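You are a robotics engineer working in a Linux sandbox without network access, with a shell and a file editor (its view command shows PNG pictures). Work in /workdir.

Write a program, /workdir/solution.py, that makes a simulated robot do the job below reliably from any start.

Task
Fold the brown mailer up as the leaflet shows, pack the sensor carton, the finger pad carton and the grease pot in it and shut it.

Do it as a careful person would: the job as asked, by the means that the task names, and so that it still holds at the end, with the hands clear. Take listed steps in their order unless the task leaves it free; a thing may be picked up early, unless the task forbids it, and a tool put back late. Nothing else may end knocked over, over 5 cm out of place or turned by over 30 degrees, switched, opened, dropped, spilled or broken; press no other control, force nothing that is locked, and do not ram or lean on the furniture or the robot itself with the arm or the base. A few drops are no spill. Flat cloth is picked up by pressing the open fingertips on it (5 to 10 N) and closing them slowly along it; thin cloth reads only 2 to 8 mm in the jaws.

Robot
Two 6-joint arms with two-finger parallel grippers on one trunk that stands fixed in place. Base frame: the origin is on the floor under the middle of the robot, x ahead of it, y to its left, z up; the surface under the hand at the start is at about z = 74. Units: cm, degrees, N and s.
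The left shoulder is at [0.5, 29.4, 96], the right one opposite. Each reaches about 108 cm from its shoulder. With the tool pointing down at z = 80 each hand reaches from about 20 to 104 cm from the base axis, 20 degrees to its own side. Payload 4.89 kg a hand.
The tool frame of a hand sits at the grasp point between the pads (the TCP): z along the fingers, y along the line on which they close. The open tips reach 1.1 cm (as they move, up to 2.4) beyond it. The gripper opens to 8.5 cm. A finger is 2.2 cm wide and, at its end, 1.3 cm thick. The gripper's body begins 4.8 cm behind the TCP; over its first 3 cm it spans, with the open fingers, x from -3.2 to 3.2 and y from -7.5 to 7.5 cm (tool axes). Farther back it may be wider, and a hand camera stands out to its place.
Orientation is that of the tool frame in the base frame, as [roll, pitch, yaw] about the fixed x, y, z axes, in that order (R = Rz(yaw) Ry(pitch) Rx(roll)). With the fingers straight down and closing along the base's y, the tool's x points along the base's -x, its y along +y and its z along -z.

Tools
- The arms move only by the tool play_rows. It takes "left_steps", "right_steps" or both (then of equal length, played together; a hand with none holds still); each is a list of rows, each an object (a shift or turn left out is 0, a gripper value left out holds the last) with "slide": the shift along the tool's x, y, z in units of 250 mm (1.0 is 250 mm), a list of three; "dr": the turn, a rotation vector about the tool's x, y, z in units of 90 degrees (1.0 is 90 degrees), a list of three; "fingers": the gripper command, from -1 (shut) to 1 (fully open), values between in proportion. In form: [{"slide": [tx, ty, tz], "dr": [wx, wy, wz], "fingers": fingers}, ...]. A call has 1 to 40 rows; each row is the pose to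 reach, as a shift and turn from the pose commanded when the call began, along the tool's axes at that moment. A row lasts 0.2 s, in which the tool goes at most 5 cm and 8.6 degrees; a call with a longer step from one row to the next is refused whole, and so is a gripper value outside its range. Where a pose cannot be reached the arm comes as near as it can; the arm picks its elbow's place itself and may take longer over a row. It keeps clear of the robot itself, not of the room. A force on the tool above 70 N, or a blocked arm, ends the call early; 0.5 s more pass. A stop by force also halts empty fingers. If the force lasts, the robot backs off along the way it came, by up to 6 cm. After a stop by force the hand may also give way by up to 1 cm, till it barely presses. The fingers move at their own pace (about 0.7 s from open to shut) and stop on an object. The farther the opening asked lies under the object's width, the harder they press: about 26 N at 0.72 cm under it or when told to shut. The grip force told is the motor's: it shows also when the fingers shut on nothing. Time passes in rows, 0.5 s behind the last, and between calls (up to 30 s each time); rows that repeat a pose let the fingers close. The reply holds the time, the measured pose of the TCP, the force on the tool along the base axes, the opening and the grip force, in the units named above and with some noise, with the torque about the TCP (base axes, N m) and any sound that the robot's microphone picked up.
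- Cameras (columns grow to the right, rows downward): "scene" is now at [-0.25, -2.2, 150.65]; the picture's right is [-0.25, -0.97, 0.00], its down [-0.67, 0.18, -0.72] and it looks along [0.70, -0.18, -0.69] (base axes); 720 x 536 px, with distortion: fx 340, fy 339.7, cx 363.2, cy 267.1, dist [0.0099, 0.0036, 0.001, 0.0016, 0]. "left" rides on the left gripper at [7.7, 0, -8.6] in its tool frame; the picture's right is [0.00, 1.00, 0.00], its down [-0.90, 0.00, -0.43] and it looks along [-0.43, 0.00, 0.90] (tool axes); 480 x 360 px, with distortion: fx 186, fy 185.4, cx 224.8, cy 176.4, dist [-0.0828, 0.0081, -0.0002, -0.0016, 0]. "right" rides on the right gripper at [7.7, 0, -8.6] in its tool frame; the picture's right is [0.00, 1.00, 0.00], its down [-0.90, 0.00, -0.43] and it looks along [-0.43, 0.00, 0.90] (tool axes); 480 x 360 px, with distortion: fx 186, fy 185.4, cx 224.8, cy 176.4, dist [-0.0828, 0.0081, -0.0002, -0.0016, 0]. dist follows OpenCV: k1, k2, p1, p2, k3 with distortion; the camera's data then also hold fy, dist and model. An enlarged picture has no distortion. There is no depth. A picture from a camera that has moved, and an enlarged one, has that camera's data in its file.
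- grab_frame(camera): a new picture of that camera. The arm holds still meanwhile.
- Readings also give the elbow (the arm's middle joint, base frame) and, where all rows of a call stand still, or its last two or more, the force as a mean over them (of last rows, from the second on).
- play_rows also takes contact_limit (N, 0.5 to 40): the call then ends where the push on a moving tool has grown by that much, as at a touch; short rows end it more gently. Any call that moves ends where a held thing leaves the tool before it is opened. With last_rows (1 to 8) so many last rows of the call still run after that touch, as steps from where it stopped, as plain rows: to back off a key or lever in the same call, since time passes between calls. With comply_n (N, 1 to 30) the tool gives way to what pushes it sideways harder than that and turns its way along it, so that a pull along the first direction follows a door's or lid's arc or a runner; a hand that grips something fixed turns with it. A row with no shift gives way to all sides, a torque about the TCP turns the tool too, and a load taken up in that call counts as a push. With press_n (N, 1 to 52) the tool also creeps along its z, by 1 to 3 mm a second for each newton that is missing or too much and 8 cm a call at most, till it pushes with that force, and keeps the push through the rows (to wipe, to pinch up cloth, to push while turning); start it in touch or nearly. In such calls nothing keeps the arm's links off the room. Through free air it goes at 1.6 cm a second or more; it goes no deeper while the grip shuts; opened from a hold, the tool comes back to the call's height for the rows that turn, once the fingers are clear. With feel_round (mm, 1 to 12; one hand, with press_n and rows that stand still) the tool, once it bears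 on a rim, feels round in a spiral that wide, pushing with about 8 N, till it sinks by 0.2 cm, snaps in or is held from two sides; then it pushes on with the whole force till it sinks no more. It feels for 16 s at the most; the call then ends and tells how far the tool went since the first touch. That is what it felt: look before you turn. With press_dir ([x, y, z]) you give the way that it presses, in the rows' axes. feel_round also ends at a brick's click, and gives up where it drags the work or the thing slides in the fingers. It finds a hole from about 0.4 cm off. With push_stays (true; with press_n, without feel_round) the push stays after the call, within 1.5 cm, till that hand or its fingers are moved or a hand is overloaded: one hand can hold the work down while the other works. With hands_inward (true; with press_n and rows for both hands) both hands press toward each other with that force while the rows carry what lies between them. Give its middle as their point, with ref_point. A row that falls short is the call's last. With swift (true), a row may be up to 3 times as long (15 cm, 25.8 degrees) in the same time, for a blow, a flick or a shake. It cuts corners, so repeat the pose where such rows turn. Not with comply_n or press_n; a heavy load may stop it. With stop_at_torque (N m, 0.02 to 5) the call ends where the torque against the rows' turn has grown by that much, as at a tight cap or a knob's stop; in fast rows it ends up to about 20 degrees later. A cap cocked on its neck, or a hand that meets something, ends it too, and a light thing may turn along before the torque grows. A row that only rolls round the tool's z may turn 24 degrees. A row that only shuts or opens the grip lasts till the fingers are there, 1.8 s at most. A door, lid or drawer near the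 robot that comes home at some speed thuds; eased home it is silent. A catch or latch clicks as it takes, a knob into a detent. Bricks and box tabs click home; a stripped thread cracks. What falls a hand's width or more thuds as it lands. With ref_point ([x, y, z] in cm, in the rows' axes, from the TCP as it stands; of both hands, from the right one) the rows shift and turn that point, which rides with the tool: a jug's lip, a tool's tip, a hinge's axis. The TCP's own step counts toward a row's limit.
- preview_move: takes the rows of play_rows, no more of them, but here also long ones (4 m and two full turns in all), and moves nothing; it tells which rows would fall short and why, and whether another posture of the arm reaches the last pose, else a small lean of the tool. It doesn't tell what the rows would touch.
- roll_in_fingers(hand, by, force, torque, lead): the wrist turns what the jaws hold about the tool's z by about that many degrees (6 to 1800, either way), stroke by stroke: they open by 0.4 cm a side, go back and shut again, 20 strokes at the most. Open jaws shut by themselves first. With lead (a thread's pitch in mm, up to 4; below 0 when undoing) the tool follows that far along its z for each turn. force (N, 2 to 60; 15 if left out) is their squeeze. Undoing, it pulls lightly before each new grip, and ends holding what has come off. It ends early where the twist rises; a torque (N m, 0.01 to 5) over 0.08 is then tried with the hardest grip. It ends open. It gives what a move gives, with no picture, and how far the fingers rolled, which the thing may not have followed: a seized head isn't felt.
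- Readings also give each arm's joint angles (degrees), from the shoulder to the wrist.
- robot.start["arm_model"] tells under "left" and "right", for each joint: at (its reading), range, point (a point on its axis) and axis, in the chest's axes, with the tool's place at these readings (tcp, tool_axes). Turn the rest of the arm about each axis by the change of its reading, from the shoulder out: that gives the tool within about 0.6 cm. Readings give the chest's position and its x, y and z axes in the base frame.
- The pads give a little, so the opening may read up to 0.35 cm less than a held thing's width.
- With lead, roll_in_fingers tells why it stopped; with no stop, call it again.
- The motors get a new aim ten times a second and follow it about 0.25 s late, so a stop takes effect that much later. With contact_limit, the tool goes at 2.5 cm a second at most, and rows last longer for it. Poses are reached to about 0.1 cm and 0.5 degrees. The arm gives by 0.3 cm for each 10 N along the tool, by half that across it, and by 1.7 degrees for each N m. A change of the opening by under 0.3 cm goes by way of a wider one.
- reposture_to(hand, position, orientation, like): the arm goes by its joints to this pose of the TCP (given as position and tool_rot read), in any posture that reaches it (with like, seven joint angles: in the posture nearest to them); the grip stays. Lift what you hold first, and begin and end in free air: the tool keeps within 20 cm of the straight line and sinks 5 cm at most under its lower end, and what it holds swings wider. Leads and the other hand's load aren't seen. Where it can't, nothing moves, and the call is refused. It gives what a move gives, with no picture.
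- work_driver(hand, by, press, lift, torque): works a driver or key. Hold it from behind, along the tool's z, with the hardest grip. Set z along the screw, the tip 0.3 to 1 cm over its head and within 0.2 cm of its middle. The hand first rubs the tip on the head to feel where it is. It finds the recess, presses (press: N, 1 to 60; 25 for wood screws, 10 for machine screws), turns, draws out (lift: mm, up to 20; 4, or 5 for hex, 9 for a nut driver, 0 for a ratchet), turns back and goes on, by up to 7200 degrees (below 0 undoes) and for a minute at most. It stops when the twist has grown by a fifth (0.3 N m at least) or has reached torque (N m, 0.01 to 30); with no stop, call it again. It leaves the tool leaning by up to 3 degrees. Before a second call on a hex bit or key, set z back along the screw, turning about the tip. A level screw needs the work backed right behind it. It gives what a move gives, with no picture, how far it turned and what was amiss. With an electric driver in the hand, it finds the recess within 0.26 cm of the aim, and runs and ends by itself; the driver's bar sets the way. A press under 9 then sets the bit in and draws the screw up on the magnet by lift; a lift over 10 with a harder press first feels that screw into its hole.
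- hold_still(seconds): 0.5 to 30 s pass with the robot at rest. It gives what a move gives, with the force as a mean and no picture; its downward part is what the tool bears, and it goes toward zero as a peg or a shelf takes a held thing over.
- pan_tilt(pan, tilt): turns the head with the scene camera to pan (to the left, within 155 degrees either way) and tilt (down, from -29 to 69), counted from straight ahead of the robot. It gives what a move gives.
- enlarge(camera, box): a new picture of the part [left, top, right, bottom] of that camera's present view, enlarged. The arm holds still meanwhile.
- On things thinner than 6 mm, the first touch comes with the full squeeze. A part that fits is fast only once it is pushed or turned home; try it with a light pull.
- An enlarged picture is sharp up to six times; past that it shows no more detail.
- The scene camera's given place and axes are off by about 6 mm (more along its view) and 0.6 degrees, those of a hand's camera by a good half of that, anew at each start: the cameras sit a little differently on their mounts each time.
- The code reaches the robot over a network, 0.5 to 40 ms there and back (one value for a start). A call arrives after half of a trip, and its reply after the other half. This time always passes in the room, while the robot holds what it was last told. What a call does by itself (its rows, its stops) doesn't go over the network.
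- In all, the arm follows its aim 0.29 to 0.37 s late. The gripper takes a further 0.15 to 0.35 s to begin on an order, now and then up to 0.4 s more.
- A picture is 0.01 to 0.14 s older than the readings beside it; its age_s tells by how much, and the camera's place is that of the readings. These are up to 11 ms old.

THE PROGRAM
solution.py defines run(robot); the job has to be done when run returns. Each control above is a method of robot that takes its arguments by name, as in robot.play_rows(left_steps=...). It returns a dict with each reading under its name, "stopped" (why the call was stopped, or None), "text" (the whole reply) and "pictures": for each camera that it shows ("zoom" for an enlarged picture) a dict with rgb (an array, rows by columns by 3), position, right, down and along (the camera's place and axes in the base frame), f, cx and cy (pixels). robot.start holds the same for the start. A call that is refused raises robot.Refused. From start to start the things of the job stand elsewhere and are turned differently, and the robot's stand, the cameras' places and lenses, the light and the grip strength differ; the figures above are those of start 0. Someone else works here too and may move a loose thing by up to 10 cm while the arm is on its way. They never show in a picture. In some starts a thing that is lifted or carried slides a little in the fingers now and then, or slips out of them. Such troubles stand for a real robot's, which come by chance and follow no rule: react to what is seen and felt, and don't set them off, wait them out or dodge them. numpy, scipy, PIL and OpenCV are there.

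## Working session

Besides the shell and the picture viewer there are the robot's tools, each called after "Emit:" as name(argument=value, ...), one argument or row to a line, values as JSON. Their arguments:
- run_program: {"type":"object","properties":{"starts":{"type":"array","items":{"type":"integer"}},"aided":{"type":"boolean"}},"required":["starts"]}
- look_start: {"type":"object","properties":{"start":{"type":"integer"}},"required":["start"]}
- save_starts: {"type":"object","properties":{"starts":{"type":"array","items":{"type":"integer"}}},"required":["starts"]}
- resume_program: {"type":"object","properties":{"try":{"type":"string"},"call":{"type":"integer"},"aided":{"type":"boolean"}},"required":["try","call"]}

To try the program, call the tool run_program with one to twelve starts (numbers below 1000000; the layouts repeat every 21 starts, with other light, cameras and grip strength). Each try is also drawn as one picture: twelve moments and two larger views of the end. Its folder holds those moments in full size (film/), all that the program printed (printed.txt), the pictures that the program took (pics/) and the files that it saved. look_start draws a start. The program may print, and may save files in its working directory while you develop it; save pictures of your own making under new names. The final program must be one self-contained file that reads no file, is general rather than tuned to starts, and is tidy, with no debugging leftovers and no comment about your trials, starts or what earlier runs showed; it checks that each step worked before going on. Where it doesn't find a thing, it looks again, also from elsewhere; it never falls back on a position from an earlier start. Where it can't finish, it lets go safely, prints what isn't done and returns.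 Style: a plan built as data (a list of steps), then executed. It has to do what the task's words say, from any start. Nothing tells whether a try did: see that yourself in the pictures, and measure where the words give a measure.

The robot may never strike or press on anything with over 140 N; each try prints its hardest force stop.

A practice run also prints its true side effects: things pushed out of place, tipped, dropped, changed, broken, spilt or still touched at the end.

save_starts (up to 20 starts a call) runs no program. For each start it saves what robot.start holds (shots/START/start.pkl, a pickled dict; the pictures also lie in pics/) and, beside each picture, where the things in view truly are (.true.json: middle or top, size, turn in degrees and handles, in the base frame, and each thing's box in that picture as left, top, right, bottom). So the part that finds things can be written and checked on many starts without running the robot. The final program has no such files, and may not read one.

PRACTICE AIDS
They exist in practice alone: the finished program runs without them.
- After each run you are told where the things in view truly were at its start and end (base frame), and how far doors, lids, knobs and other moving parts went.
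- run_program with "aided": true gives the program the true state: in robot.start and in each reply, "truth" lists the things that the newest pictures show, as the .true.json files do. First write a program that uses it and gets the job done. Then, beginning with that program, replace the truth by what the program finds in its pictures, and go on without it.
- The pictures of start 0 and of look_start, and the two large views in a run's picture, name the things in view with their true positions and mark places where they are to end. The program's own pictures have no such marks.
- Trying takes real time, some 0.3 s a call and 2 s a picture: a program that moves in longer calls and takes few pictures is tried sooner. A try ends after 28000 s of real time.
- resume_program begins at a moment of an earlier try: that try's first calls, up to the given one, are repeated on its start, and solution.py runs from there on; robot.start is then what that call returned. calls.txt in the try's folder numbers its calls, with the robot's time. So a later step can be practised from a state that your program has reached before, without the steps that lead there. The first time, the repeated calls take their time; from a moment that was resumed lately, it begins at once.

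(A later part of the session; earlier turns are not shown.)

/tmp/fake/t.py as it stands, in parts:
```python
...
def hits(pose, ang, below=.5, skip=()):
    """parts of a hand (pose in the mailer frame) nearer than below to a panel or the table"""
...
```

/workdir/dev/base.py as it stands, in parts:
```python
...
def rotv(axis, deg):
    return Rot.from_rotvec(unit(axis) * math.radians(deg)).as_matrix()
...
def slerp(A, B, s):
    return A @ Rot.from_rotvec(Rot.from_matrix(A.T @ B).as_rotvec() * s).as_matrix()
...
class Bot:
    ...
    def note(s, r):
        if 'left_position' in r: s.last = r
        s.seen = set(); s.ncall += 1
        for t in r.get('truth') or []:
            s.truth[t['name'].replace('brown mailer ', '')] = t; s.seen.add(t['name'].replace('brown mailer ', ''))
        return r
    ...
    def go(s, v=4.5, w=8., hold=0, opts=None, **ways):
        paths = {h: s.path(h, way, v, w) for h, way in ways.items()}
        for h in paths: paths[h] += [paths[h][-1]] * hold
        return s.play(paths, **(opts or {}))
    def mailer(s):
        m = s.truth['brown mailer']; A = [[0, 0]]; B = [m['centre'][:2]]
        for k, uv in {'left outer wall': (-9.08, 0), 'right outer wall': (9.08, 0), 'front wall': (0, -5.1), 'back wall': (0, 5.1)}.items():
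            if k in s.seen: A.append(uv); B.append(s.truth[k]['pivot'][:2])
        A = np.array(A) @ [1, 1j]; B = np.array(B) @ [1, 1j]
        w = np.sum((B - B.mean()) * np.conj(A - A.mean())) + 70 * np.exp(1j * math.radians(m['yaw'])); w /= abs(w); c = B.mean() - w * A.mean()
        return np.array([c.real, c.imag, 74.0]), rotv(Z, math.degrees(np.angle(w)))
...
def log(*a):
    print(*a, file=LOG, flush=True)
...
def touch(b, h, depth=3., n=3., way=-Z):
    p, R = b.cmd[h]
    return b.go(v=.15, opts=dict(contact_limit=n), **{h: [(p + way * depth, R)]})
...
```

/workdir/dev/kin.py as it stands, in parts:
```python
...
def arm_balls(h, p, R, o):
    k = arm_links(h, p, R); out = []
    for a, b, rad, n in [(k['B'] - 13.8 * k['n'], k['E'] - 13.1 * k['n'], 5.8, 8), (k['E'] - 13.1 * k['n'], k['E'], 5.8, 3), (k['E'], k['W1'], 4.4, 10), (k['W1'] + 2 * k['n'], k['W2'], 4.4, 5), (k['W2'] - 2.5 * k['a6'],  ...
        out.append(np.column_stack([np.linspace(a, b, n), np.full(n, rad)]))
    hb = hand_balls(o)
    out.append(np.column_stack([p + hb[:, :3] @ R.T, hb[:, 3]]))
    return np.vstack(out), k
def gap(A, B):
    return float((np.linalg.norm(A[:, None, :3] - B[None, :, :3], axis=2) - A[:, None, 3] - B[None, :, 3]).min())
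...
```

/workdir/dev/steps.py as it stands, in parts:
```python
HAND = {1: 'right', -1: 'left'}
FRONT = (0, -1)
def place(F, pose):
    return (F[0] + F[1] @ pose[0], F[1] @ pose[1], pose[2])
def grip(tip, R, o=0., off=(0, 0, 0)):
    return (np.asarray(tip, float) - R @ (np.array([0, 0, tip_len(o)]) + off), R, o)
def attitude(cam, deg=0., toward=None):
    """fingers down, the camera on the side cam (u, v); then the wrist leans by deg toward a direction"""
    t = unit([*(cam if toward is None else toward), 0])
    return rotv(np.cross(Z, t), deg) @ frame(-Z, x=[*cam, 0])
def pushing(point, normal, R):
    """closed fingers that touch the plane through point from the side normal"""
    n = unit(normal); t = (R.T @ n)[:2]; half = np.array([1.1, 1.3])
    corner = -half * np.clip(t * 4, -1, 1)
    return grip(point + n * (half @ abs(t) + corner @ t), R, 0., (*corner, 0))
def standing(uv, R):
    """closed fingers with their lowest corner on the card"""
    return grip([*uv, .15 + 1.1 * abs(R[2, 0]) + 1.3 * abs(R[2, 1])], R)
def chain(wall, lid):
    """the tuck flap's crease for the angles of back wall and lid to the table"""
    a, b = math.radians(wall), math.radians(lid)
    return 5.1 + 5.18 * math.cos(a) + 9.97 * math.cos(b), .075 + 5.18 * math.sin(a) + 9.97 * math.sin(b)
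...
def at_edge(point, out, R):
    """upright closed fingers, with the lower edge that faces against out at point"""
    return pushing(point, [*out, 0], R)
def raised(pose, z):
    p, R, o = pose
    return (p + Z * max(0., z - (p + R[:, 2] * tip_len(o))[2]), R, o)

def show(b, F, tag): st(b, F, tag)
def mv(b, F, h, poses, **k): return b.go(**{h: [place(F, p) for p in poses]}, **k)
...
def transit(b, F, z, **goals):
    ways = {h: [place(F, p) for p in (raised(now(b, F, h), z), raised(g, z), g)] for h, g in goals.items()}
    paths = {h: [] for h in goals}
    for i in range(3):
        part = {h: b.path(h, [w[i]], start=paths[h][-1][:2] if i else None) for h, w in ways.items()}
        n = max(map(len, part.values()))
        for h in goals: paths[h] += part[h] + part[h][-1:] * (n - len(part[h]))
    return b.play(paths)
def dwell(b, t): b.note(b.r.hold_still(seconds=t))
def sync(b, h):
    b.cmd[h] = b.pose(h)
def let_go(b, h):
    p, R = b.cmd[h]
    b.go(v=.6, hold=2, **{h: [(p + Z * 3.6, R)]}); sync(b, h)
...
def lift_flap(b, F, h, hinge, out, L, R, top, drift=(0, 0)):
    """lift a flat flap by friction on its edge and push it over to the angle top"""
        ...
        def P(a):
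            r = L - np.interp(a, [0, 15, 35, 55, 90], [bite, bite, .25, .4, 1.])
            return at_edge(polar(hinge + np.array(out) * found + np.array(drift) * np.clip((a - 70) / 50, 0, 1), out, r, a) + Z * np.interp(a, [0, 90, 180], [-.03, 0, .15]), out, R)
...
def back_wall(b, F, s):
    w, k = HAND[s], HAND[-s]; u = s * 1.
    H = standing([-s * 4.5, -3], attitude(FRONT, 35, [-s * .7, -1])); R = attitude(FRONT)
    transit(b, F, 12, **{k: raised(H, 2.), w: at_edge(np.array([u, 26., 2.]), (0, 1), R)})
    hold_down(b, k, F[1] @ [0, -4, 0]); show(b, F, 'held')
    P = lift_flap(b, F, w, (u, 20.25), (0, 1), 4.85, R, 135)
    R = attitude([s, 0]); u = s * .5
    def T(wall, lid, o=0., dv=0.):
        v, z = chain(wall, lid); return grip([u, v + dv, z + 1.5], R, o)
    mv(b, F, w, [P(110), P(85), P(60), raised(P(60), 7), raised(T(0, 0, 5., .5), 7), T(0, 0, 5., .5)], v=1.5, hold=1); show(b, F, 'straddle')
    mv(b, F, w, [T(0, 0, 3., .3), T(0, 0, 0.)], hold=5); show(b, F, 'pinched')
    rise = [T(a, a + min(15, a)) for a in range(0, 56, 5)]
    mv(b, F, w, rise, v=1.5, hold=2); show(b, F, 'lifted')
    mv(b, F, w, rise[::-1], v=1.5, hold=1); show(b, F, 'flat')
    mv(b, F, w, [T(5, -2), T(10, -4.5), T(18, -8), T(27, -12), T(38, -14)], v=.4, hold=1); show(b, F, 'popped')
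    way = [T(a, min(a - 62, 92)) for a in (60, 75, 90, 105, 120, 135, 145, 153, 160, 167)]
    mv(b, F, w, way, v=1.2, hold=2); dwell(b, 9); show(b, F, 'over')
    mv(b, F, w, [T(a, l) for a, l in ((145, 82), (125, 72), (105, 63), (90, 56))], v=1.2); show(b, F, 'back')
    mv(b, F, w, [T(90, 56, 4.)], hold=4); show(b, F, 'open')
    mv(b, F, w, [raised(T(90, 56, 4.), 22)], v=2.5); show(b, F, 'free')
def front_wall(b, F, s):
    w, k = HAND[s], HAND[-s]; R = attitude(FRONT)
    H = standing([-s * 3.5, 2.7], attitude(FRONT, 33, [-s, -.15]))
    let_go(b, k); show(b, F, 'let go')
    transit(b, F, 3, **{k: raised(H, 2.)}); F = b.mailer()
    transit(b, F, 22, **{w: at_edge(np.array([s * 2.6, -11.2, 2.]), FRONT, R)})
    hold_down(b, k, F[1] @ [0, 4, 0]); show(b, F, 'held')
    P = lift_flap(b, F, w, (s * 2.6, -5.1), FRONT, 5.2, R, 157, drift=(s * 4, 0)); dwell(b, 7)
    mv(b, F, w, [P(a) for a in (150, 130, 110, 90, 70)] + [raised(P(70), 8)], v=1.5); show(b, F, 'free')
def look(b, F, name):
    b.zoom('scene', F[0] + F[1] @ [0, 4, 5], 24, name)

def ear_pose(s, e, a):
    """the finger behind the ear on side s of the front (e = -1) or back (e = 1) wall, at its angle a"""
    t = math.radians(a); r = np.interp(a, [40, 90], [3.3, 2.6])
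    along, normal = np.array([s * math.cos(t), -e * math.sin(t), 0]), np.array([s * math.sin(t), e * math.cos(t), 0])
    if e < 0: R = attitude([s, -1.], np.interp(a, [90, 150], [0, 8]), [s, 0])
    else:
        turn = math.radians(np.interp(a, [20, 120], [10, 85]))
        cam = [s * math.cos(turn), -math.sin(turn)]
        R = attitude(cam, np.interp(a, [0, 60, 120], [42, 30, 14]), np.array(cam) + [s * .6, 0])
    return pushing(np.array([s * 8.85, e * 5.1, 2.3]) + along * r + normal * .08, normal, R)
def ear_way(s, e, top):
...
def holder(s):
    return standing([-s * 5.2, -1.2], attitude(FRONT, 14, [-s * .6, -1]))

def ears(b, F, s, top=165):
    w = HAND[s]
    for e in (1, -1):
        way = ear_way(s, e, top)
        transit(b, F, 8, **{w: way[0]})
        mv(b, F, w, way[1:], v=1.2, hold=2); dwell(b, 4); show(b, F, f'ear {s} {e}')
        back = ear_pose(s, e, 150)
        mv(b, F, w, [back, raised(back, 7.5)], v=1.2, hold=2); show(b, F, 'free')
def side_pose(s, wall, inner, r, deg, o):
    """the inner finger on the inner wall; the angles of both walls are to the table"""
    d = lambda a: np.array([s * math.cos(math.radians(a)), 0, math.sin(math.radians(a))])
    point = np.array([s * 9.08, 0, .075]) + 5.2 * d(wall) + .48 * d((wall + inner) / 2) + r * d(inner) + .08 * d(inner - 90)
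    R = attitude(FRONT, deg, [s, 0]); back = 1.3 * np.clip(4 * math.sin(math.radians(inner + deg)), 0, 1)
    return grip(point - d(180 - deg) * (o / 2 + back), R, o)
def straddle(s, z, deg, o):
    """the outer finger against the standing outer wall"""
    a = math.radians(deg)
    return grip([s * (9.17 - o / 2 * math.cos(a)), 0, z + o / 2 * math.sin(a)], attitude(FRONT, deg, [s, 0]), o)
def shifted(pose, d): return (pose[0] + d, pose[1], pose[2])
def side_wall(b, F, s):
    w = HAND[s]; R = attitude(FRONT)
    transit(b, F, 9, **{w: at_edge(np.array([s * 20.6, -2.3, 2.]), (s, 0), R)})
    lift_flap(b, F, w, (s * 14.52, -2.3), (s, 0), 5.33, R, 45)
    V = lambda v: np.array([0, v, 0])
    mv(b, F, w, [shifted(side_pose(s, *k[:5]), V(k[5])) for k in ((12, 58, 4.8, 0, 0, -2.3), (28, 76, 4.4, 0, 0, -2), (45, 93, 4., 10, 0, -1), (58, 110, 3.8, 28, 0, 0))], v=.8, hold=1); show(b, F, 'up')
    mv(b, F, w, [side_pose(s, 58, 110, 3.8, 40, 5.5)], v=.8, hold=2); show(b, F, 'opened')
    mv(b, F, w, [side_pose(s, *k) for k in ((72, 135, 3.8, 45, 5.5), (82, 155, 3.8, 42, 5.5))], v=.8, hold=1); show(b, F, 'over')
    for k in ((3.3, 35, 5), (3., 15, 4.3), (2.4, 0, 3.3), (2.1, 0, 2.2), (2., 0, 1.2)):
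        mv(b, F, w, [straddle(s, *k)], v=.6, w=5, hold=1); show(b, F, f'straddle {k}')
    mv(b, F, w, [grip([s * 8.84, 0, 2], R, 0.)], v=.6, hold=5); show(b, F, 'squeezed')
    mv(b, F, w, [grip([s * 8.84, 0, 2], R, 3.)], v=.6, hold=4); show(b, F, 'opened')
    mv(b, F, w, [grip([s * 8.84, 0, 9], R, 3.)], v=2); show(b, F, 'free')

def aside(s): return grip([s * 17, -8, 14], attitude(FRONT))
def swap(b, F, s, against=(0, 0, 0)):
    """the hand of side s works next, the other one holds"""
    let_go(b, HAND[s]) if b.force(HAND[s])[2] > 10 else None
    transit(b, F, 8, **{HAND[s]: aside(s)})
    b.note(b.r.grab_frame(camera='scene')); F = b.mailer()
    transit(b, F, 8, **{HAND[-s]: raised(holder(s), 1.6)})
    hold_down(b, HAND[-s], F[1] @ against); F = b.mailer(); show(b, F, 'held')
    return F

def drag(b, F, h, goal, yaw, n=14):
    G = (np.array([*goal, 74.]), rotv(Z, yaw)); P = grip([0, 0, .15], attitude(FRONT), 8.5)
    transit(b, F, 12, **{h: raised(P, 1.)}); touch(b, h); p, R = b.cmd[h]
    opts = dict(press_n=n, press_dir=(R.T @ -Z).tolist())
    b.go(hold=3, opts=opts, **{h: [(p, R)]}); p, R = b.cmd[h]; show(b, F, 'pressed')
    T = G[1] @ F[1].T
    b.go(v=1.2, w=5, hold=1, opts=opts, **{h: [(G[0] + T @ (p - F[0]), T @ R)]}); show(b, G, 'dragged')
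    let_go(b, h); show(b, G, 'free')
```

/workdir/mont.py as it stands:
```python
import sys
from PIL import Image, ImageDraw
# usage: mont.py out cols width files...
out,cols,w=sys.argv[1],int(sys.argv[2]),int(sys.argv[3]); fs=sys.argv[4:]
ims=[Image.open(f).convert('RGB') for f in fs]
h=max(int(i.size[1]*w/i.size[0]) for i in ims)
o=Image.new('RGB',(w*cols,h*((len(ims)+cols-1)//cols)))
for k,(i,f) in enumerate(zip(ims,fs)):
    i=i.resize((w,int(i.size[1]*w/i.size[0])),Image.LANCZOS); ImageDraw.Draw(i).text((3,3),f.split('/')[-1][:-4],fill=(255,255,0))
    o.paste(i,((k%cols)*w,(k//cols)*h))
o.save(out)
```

```bash
cd /workdir && head -16 runs/018_start10/log.txt | cut -c1-170; grep -n -A8 '^#71' runs/018_start10/log.txt | cut -c1-110; python3 mont.py v.png 3 500 runs/018_start10/{a,b,c}.png
```

```text
#4 9s pressed l:[-16.87 -8.05 14.08] F[1.3 -0.2 0.0] r:[-0.02 0.02 0.15] F[3.3 -2.3 12.8]   M=[66.2, -15.5, 74.1] -122.0 t0
#5 10s dragged l:[-19.30 -3.12 14.06] F[-0.3 -0.3 0.3] r:[-0.17 0.22 0.13] F[-2.3 3.4 11.5]   M=[64.7, -15.5, 74.1] -117.0 t0
#6 12s free l:[-19.31 -3.11 14.05] F[0.6 -0.5 -0.1] r:[-0.06 0.03 3.04] F[0.3 -0.6 -0.4]   M=[64.6, -15.5, 74.1] -117.0 t0
#12 24s held l:[-4.42 -3.07 0.73] F[0.5 -4.5 42.3] r:[1.16 26.93 2.17] F[-0.3 -0.1 -0.4]   M=[64.6, -15.6, 74.1] -117.0 t0
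#14 28s edge -0.25 l:[-4.42 -3.07 0.73] F[0.6 -5.0 42.4] r:[1.00 26.08 0.02] F[-0.5 2.8 -0.8]   M=[64.6, -15.6, 74.1] -117.0 t0
#15 30s edge -0.45 l:[-4.42 -3.07 0.73] F[1.5 -5.1 42.2] r:[1.01 26.07 0.05] F[-0.5 5.8 0.2]   M=[64.6, -15.6, 74.1] -117.0 t0
#16 33s 42 -0.26 l:[-4.42 -3.07 0.73] F[1.0 -4.8 42.8] r:[1.13 24.73 3.27] F[2.7 5.8 2.2]  TF=43 M=[64.5, -15.5, 74.1] -118.0 t0
#17 37s top 135 l:[-4.42 -3.08 0.73] F[-0.2 -2.9 42.7] r:[1.00 18.40 2.84] F[1.0 0.6 0.9]  TF=138 M=[64.5, -15.5, 74.1] -118.0 t0
#18 42s straddle l:[-4.42 -3.07 0.73] F[0.5 -1.2 41.0] r:[0.54 20.85 1.54] F[0.0 -0.2 0.0]  TF=72 M=[64.5, -15.5, 74.1] -118.0 t0
#19 44s pinched l:[-4.42 -3.07 0.73] F[0.7 -2.2 42.1] r:[0.50 20.25 1.59] F[0.6 -2.5 -0.1]  TF=90 M=[64.5, -15.5, 74.1] -117.0 t0
#20 48s lifted l:[-4.42 -3.07 0.73] F[0.7 -2.8 41.6] r:[0.45 11.50 15.28] F[-0.1 1.4 0.3]  BW=58 L=10 TF=22 M=[64.5, -15.5, 74.1] -117.0 t0
#21 52s flat l:[-4.42 -3.07 0.73] F[-0.7 -1.5 40.7] r:[0.50 20.27 1.59] F[0.0 -1.6 2.8]  BW=1 L=-2 TF=90 M=[64.5, -15.5, 74.1] -117.0 t0
#22 55s popped l:[-4.42 -3.07 0.73] F[0.6 -4.7 42.7] r:[0.73 19.71 2.60] F[2.9 17.9 1.0]  BW=6 L=-4 TF=90 M=[64.2, -15.4, 74.1] -118.0 t0
#24 70s over l:[-4.42 -3.07 0.73] F[0.2 -1.5 41.6] r:[0.36 -0.24 13.14] F[-3.2 -0.6 7.2]  BW=162 LBE=-76 L=-73 TF=1 M=[64.1, -15.3, 74.1] -118.0 t0
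#25 73s back l:[-4.42 -3.07 0.73] F[1.0 -2.6 40.6] r:[0.49 10.73 14.97] F[-0.3 0.1 -1.1]  BW=85 LBE=-43 L=-30 TF=34 M=[64.1, -15.3, 74.1] -118.0 t0
#26 75s open l:[-4.42 -3.07 0.73] F[-1.3 -2.8 41.7] r:[0.52 10.72 15.08] F[0.2 0.2 1.7]  BW=85 LBE=-43 L=-35 TF=35 M=[64.1, -15.3, 74.1] -118.0 t0
33:#71 208s free l:[-6.79 -1.92 7.30] F[-0.5 0.2 -0.2] r:[5.11 -0.72 0.35] F[0.5 -0.4 41.2]  BW=77 FW=80 LBE=9
34-#75 214s edge -0.25 l:[-21.00 -2.30 0.01] F[0.1 -0.3 1.7] r:[5.10 -0.71 0.35] F[0.5 -1.1 41.7]  BW=77 FW=80
35-#76 215s edge -0.45 l:[-20.82 -2.29 -0.00] F[-1.7 0.4 2.7] r:[5.10 -0.71 0.35] F[1.5 -0.8 40.5]  BW=77 FW=8
36-#77 217s edge -0.65 l:[-20.61 -2.31 0.12] F[-2.6 -1.5 4.5] r:[5.10 -0.70 0.35] F[0.8 -0.7 42.0]  BW=77 FW=8
37-#78 218s edge -0.85 l:[-20.45 -2.35 0.15] F[-2.1 -1.1 3.6] r:[5.10 -0.70 0.35] F[0.8 -1.4 41.4]  BW=77 FW=8
38-#79 219s edge -1.05 l:[-20.19 -2.33 0.15] F[-3.3 -0.9 5.0] r:[5.10 -0.70 0.35] F[1.9 -0.7 41.6]  BW=77 FW=8
39-#80 222s 42 -0.94 l:[-18.77 -2.35 3.39] F[-0.9 0.1 -0.6] r:[5.10 -0.71 0.35] F[1.0 -0.5 42.2]  BW=77 FW=80 
40-#82 226s edge -0.25 l:[-20.94 -2.20 -0.01] F[0.4 1.0 -0.6] r:[5.10 -0.71 0.35] F[0.9 -0.2 41.2]  BW=77 FW=8
41-#83 227s edge -0.45 l:[-20.80 -2.31 0.08] F[0.1 0.7 -0.1] r:[5.10 -0.71 0.35] F[1.0 -1.4 41.6]  BW=77 FW=80
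```

View /workdir/v.png

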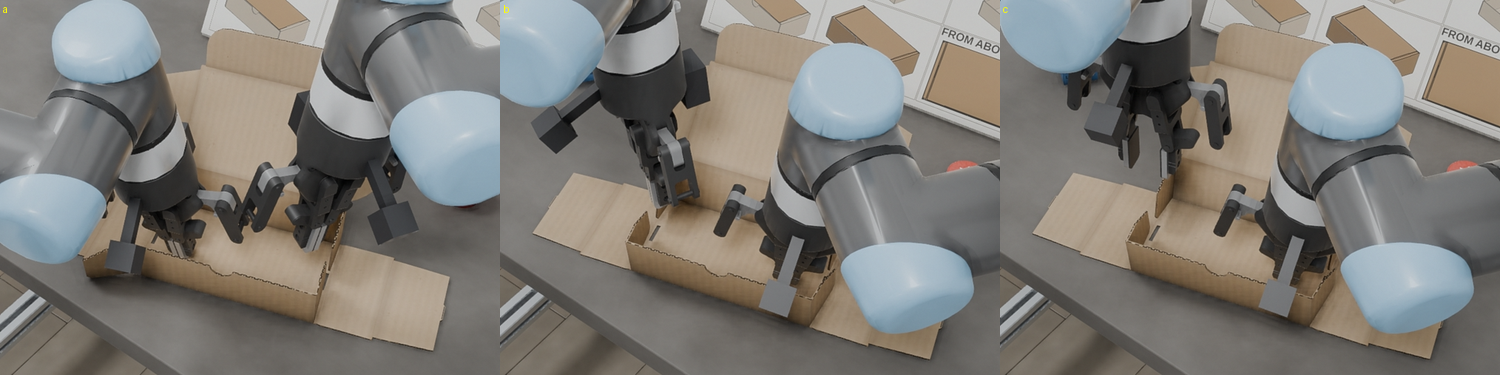

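```bash
cd /workdir
python3 - <<'EOF'
s=open('dev/steps.py').read()
a=s.index("    R = attitude([s, 0]); u = s * .5"); z=s.index("def front_wall(")
s=s[:a]+'''    u = s * 1.
    def T(wall, lid, o=0., dv=0., deep=-1.4, deg=0.):
        R = attitude([s, 0], deg, (0, 1))
        return grip(np.array([u, *chain(wall, lid)]) + [0, dv, 0] + R[:, 2] * deep, R, o)
    L = lambda wall, lid, o=0.: T(wall, lid, o, 0., 1.5, 90. - lid)
    mv(b, F, w, [P(110), P(85), P(60), raised(P(60), 7), raised(T(0, 0, 5., .5), 7)], v=1.8, hold=1); sync(b, w)
    mv(b, F, w, [T(0, 0, 5., .5)], v=1.8, hold=1); show(b, F, 'straddle')
    mv(b, F, w, [T(0, 0, 3., .3), T(0, 0, 0.)], hold=4); show(b, F, 'pinched')
    mv(b, F, w, [T(a, a + min(14, a)) for a in range(0, 81, 8)], v=1.8, hold=1); show(b, F, 'lifted')
    mv(b, F, w, [T(80, 94, .9)], hold=2); show(b, F, 'loose')
    mv(b, F, w, [L(90, 90, .9)], v=.8, hold=1); show(b, F, 'down')
    mv(b, F, w, [L(90, 90)], hold=3); show(b, F, 'on lid')
    mv(b, F, w, [L(*k) for k in ((95, 85), (105, 80), (120, 78))], v=.8, hold=1); show(b, F, '120')
    mv(b, F, w, [L(*k) for k in ((135, 80), (148, 84), (157, 87), (165, 89))], v=.8, hold=2); dwell(b, 8); show(b, F, 'over')
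    mv(b, F, w, [L(*k) for k in ((150, 85), (130, 77), (112, 70), (98, 64))], v=1.2); show(b, F, 'back')
    mv(b, F, w, [L(98, 64, 4.)], hold=3); show(b, F, 'open')
    p, R, o = L(98, 64, 4.)
    mv(b, F, w, [(p - R[:, 2] * 8, R, o)], v=1.5); show(b, F, 'free')
'''+s[z:]
s=s.replace("R, 157, drift=(s * 4, 0))","R, 163, drift=(s * 4, 0))")
s=s.replace("attitude([s, -1.], np.interp(a, [90, 150], [0, 8]), [s, 0])","attitude([s * np.interp(a, [40, 120], [1, 0]), -1.], np.interp(a, [100, 150], [0, 8]), [0, 1])")
s=s.replace("e * 5.1, 2.3])","e * 5.1, np.interp(a, [130, 155], [2.3, 1.1])])")
s=s.replace("return standing([-s * 5.2, -1.2], attitude(FRONT, 14, [-s * .6, -1]))","return standing([-s * 4.7, -1.3], attitude(FRONT, 15))\ndef side_holder(s):\n    return standing([-s * 12.8, 0], attitude(FRONT, 15, [-s, 0]))")
s=s.replace("def swap(b, F, s, against=(0, 0, 0)):","def swap(b, F, s, H, against=(0, 0, 0)):").replace("raised(holder(s), 1.6)","raised(H, 1.6)")
s=s.replace("back = ear_pose(s, e, 150)\n        mv(b, F, w, [back, raised(back, 7.5)]","back = ear_pose(s, e, 125)\n        mv(b, F, w, [ear_pose(s, e, 145), back, raised(back, 7.5)]")
a=s.index("def side_pose("); z=s.index("def straddle(")
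s=s[:a]+'''def side_point(s, wall, inner, r):
    d = lambda a: np.array([s * math.cos(math.radians(a)), 0, math.sin(math.radians(a))])
    return np.array([s * 9.08, 0, .075]) + 5.2 * d(wall) + .48 * d((wall + inner) / 2) + r * d(inner) + .08 * d(inner - 90), d(max(inner, 90) - 90)
def side_push(s, wall, inner, r, turn):
    t = math.radians(turn)
    return pushing(*side_point(s, wall, inner, r), attitude([s * math.cos(t), -math.sin(t)]))
def side_pose(s, wall, inner, r, deg, o):
    """the inner finger on the inner wall; the angles of both walls are to the table"""
    R = attitude(FRONT, deg, [s, 0]); back = 1.3 * np.clip(4 * math.sin(math.radians(inner + deg)), 0, 1); a = math.radians(deg)
    return grip(side_point(s, wall, inner, r)[0] + np.array([s * math.cos(a), 0, -math.sin(a)]) * (o / 2 + back), R, o)
'''+s[z:]
a=s.index("def side_wall("); z=s.index("def aside(")
s=s[:a]+'''def side_wall(b, F, s):
    w = HAND[s]; R = attitude([s, 0])
    transit(b, F, 9, **{w: at_edge(np.array([s * 20.6, -2.5, 2.]), (s, 0), R)})
    lift_flap(b, F, w, (s * 14.52, -2.5), (s, 0), 5.33, R, 45)
    V = lambda pose, v: shifted(pose, [0, v, 0]); R = attitude(FRONT)
    mv(b, F, w, [V(side_push(s, *k), -2.5) for k in ((12, 58, 4.8, 0), (28, 76, 4.4, 0), (45, 93, 4., 0))], v=.8, hold=1); show(b, F, 'up')
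    mv(b, F, w, [V(side_push(s, 45, 93, 4., t), -2.5 + t / 30) for t in range(8, 91, 8)] + [V(side_pose(s, 58, 110, 3.8, 28, 0), 1)], v=.8, hold=1); show(b, F, 'turned')
    mv(b, F, w, [V(side_pose(s, 58, 110, 3.8, 40, 5.5), 1)], v=.8, hold=2); show(b, F, 'opened')
    mv(b, F, w, [V(side_pose(s, *k), 1) for k in ((72, 135, 3.8, 45, 5.5), (82, 155, 3.8, 42, 5.5))], v=.8, hold=1); show(b, F, 'over')
    for k in ((3.3, 35, 5), (3., 15, 4.3), (2.4, 0, 3.3), (2.1, 0, 2.2), (2., 0, 1.2)):
        mv(b, F, w, [V(straddle(s, *k), 1)], v=.6, w=5, hold=1); show(b, F, f'straddle {k}')
    mv(b, F, w, [grip([s * 8.84, 1, 2], R, 0.)], v=.6, hold=5); show(b, F, 'squeezed')
    mv(b, F, w, [grip([s * 8.84, 1, 2], R, 3.)], v=.6, hold=4); show(b, F, 'opened')
    mv(b, F, w, [grip([s * 8.84, 1, 9], R, 3.)], v=2); show(b, F, 'free')

'''+s[z:]
a=s.index("def drag(")
s=s[:a]+'''def drag(b, F, h, goal, yaw, s=1, n=30):
    G = (np.array([*goal, 74.]), rotv(Z, yaw)); P = grip([s * 11.7, 0, .15], attitude([s, 0]), 8.2)
    transit(b, F, 12, **{h: raised(P, 1.)}); touch(b, h); p, R = b.cmd[h]
    opts = dict(press_n=n, press_dir=(R.T @ -Z).tolist())
    b.go(hold=3, opts=opts, **{h: [(p, R)]}); p, R = b.cmd[h]; show(b, F, 'pressed'); log(F[1].T @ b.last[h + '_moment'])
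    way = []
    for t in np.linspace(0, 1, 12)[1:]:
        T = slerp(F[1], G[1], t) @ F[1].T
        way.append((F[0] + (G[0] - F[0]) * t + T @ (p - F[0]), T @ R))
    b.go(v=1.5, w=6, hold=1, opts=opts, **{h: way}); show(b, G, 'dragged'); log(G[1].T @ b.last[h + '_moment'])
    let_go(b, h); show(b, G, 'free')
'''
open('dev/steps.py','w').write(s)
EOF
cat > dev/t2.py <<'EOF'
s=1
base={'back wall':88,'lid':-33,'tuck flap':36,'front wall':91,'left back ear':90,'right back ear':-35,'left front ear':90,'right front ear':-35}
H=side_holder(s); print('holder',hits(H,base,.8,('left outer wall',)))
FS=[(np.array([64,-16,74.]),rotv(Z,-112)),(np.array([50,22,74.]),rotv(Z,-90))]
def gaps(W,H,s):
    out=[]
    for F in FS:
        for q in (1,-1):
            Ms=np.diag([q,1,1.]); My=np.diag([1,q,1.])
            A,k=arm_balls(HAND[s*q],*place(F,(Ms@W[0],Ms@W[1]@My,W[2]))); B,k2=arm_balls(HAND[-s*q],*place(F,(Ms@H[0],Ms@H[1]@My,H[2])))
            out.append((gap(A,B),k['spare'],-abs(k['roll']),k['bend']))
    return np.round(np.min(out,0),1)
for e,n in((1,'right back ear'),(-1,'right front ear')):
    for a in (10,30,60,90,110,130,145,155,165):
        ang=dict(base); ang[n]=a
        if e<0: ang['right back ear']=90
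        W=ear_pose(s,e,a); print(e,a,hits(W,ang,.4,(n,)),gaps(W,H,s))
H=holder(s); ang=dict(base,**{'right back ear':90,'right front ear':90,'left outer wall':90,'left wall top':90,'left inner wall':90}); print(hits(H,ang,.8,('base',)))
for k in ((3.3, 35, 5), (3., 15, 4.3), (2.4, 0, 3.3), (2.1, 0, 2.2), (2., 0, 1.2)):
    W=shifted(straddle(s,*k),[0,1,0]); print(k,hits(W,ang,.4),gaps(W,H,s))
EOF
./dt dev/t2.py
cat > dev/e7.py <<'EOF'
def run(robot):
    b=Bot(robot); F=b.mailer()
    transit(b,F,25,left=aside(-1)); drag(b,F,'right',(64,-16),-105); transit(b,F,12,right=aside(1)); b.note(robot.grab_frame(camera='scene')); F=b.mailer()
    back_wall(b,F,1); F=b.mailer()
    front_wall(b,F,1); let_go(b,'left')
    F=swap(b,F,1,side_holder(1)); ears(b,F,1)
    transit(b,F,8,right=aside(1))
    F=swap(b,F,-1,side_holder(-1)); ears(b,F,-1); look(b,F,'b'); let_go(b,'right')
    F=swap(b,F,-1,holder(-1),(-4,0,0))
    side_wall(b,b.mailer(),-1); look(b,F,'c')
EOF
./mk dev/base.py dev/kin.py dev/model.py dev/steps.py dev/e7.py && python3 dev/fake.py 10 64 -16 -112
```

```text
holder [('pad+', 'left wall top', 0.16), ('pad+', 'left inner wall', 0.62)]
1 10 [] [  19.5   13.2 -112.3   50. ]
1 30 [] [  19.3   15.6 -102.7   54.1]
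1 60 [] [ 16.1  19.5 -74.3  60. ]
1 90 [] [ 12.2  19.9 -42.9  69.8]
1 110 [] [  9.9  18.9 -26.5  77.1]
1 130 [] [  8.6  17.6 -34.8  80.6]
1 145 [] [  8.2  17.  -34.9  80.7]
1 155 [('pad+', 'base', 0.39), ('pad-', 'base', 0.2), ('pad-', 'right outer wall', 0.21)] [  8.   16.6 -34.8  80.8]
1 165 [('pad-', 'base', 0.33)] [  7.4  16.1 -35.1  80.9]
-1 10 [] [ 14.9  20.5 -53.3  90. ]
-1 30 [] [ 14.4  19.4 -52.5  90. ]
-1 60 [] [ 13.7  17.  -44.7  90. ]
-1 90 [] [ 11.1  17.  -26.1  90. ]
-1 110 [] [  8.7  14.3 -33.5  89. ]
-1 130 [] [  7.8  13.1 -40.4  86.9]
-1 145 [] [  7.4  12.3 -40.3  85.3]
-1 155 [('heel+', 'right front ear', 0.28)] [  7.3  12.3 -40.4  84.8]
-1 165 [('heel+', 'right front ear', 0.26)] [  7.2  12.6 -40.7  84.8]
[('heel+', 'left wall top', 0.72), ('heel+', 'left inner wall', 0.72), ('link+', 'front wall', 0.36), ('link-', 'front wall', 0.36)]
(3.3, 35, 5) [('pad-', 'right front ear', 0.34), ('pad-', 'right back ear', 0.25)] [  2.8  15.6 -35.5  55. ]
(3.0, 15, 4.3) [('pad-', 'right front ear', 0.34), ('pad-', 'right back ear', 0.26)] [  1.7  13.9 -37.5  75. ]
(2.4, 0, 3.3) [('pad-', 'right front ear', 0.33), ('pad-', 'right back ear', 0.24)] [  0.9  12.1 -40.8  90. ]
(2.1, 0, 2.2) [('pad-', 'right front ear', 0.33), ('pad-', 'right back ear', 0.25)] [  0.9  12.3 -40.4  90. ]
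(2.0, 0, 1.2) [('pad-', 'right front ear', 0.33), ('pad-', 'right back ear', 0.25)] [  1.   12.5 -40.1  90. ]
CHECK {'gap': 0.006850919728857097, 'spare': 34.463369873634186, 'roll': 36.340222814495675}
CHECK {'gap': 0.41128822416778754, 'spare': 34.214052275471055, 'roll': 35.39516623599025}
dry run ok
```

```bash
cd /workdir && ls && ls dev runs && wc -l dev/*.py
```

```text
__pycache__
bev.py
dev
dt
geo0.py
lg
m0.png
m1.png
mk
mont.py
pics
rect.py
rect_raw.png
runs
shots
show_true.py
solution.py
start0
v.png
v2.png
dev:
base.py
design.py
e1.py
e2.py
e3.py
e4.py
e5.py
e6.py
e7.py
e8.py
fake.py
kin.py
model.py
steps.py
t1.py
t2.py
t3.py
t4.py

runs:
002_start4
003_start10
004_start10
005_start10
006_start5
007_start5
008_start5
009_start5
010_start5
011_start10
012_start10
013_start10
014_start10
015_start10
016_start10
017_start10
018_start10
  131 dev/base.py
   46 dev/design.py
   22 dev/e1.py
   19 dev/e2.py
   28 dev/e3.py
   22 dev/e4.py
   25 dev/e5.py
   32 dev/e6.py
   10 dev/e7.py
   12 dev/e8.py
   35 dev/fake.py
   44 dev/kin.py
   27 dev/model.py
  194 dev/steps.py
   13 dev/t1.py
   20 dev/t2.py
    5 dev/t3.py
    7 dev/t4.py
  692 total
```

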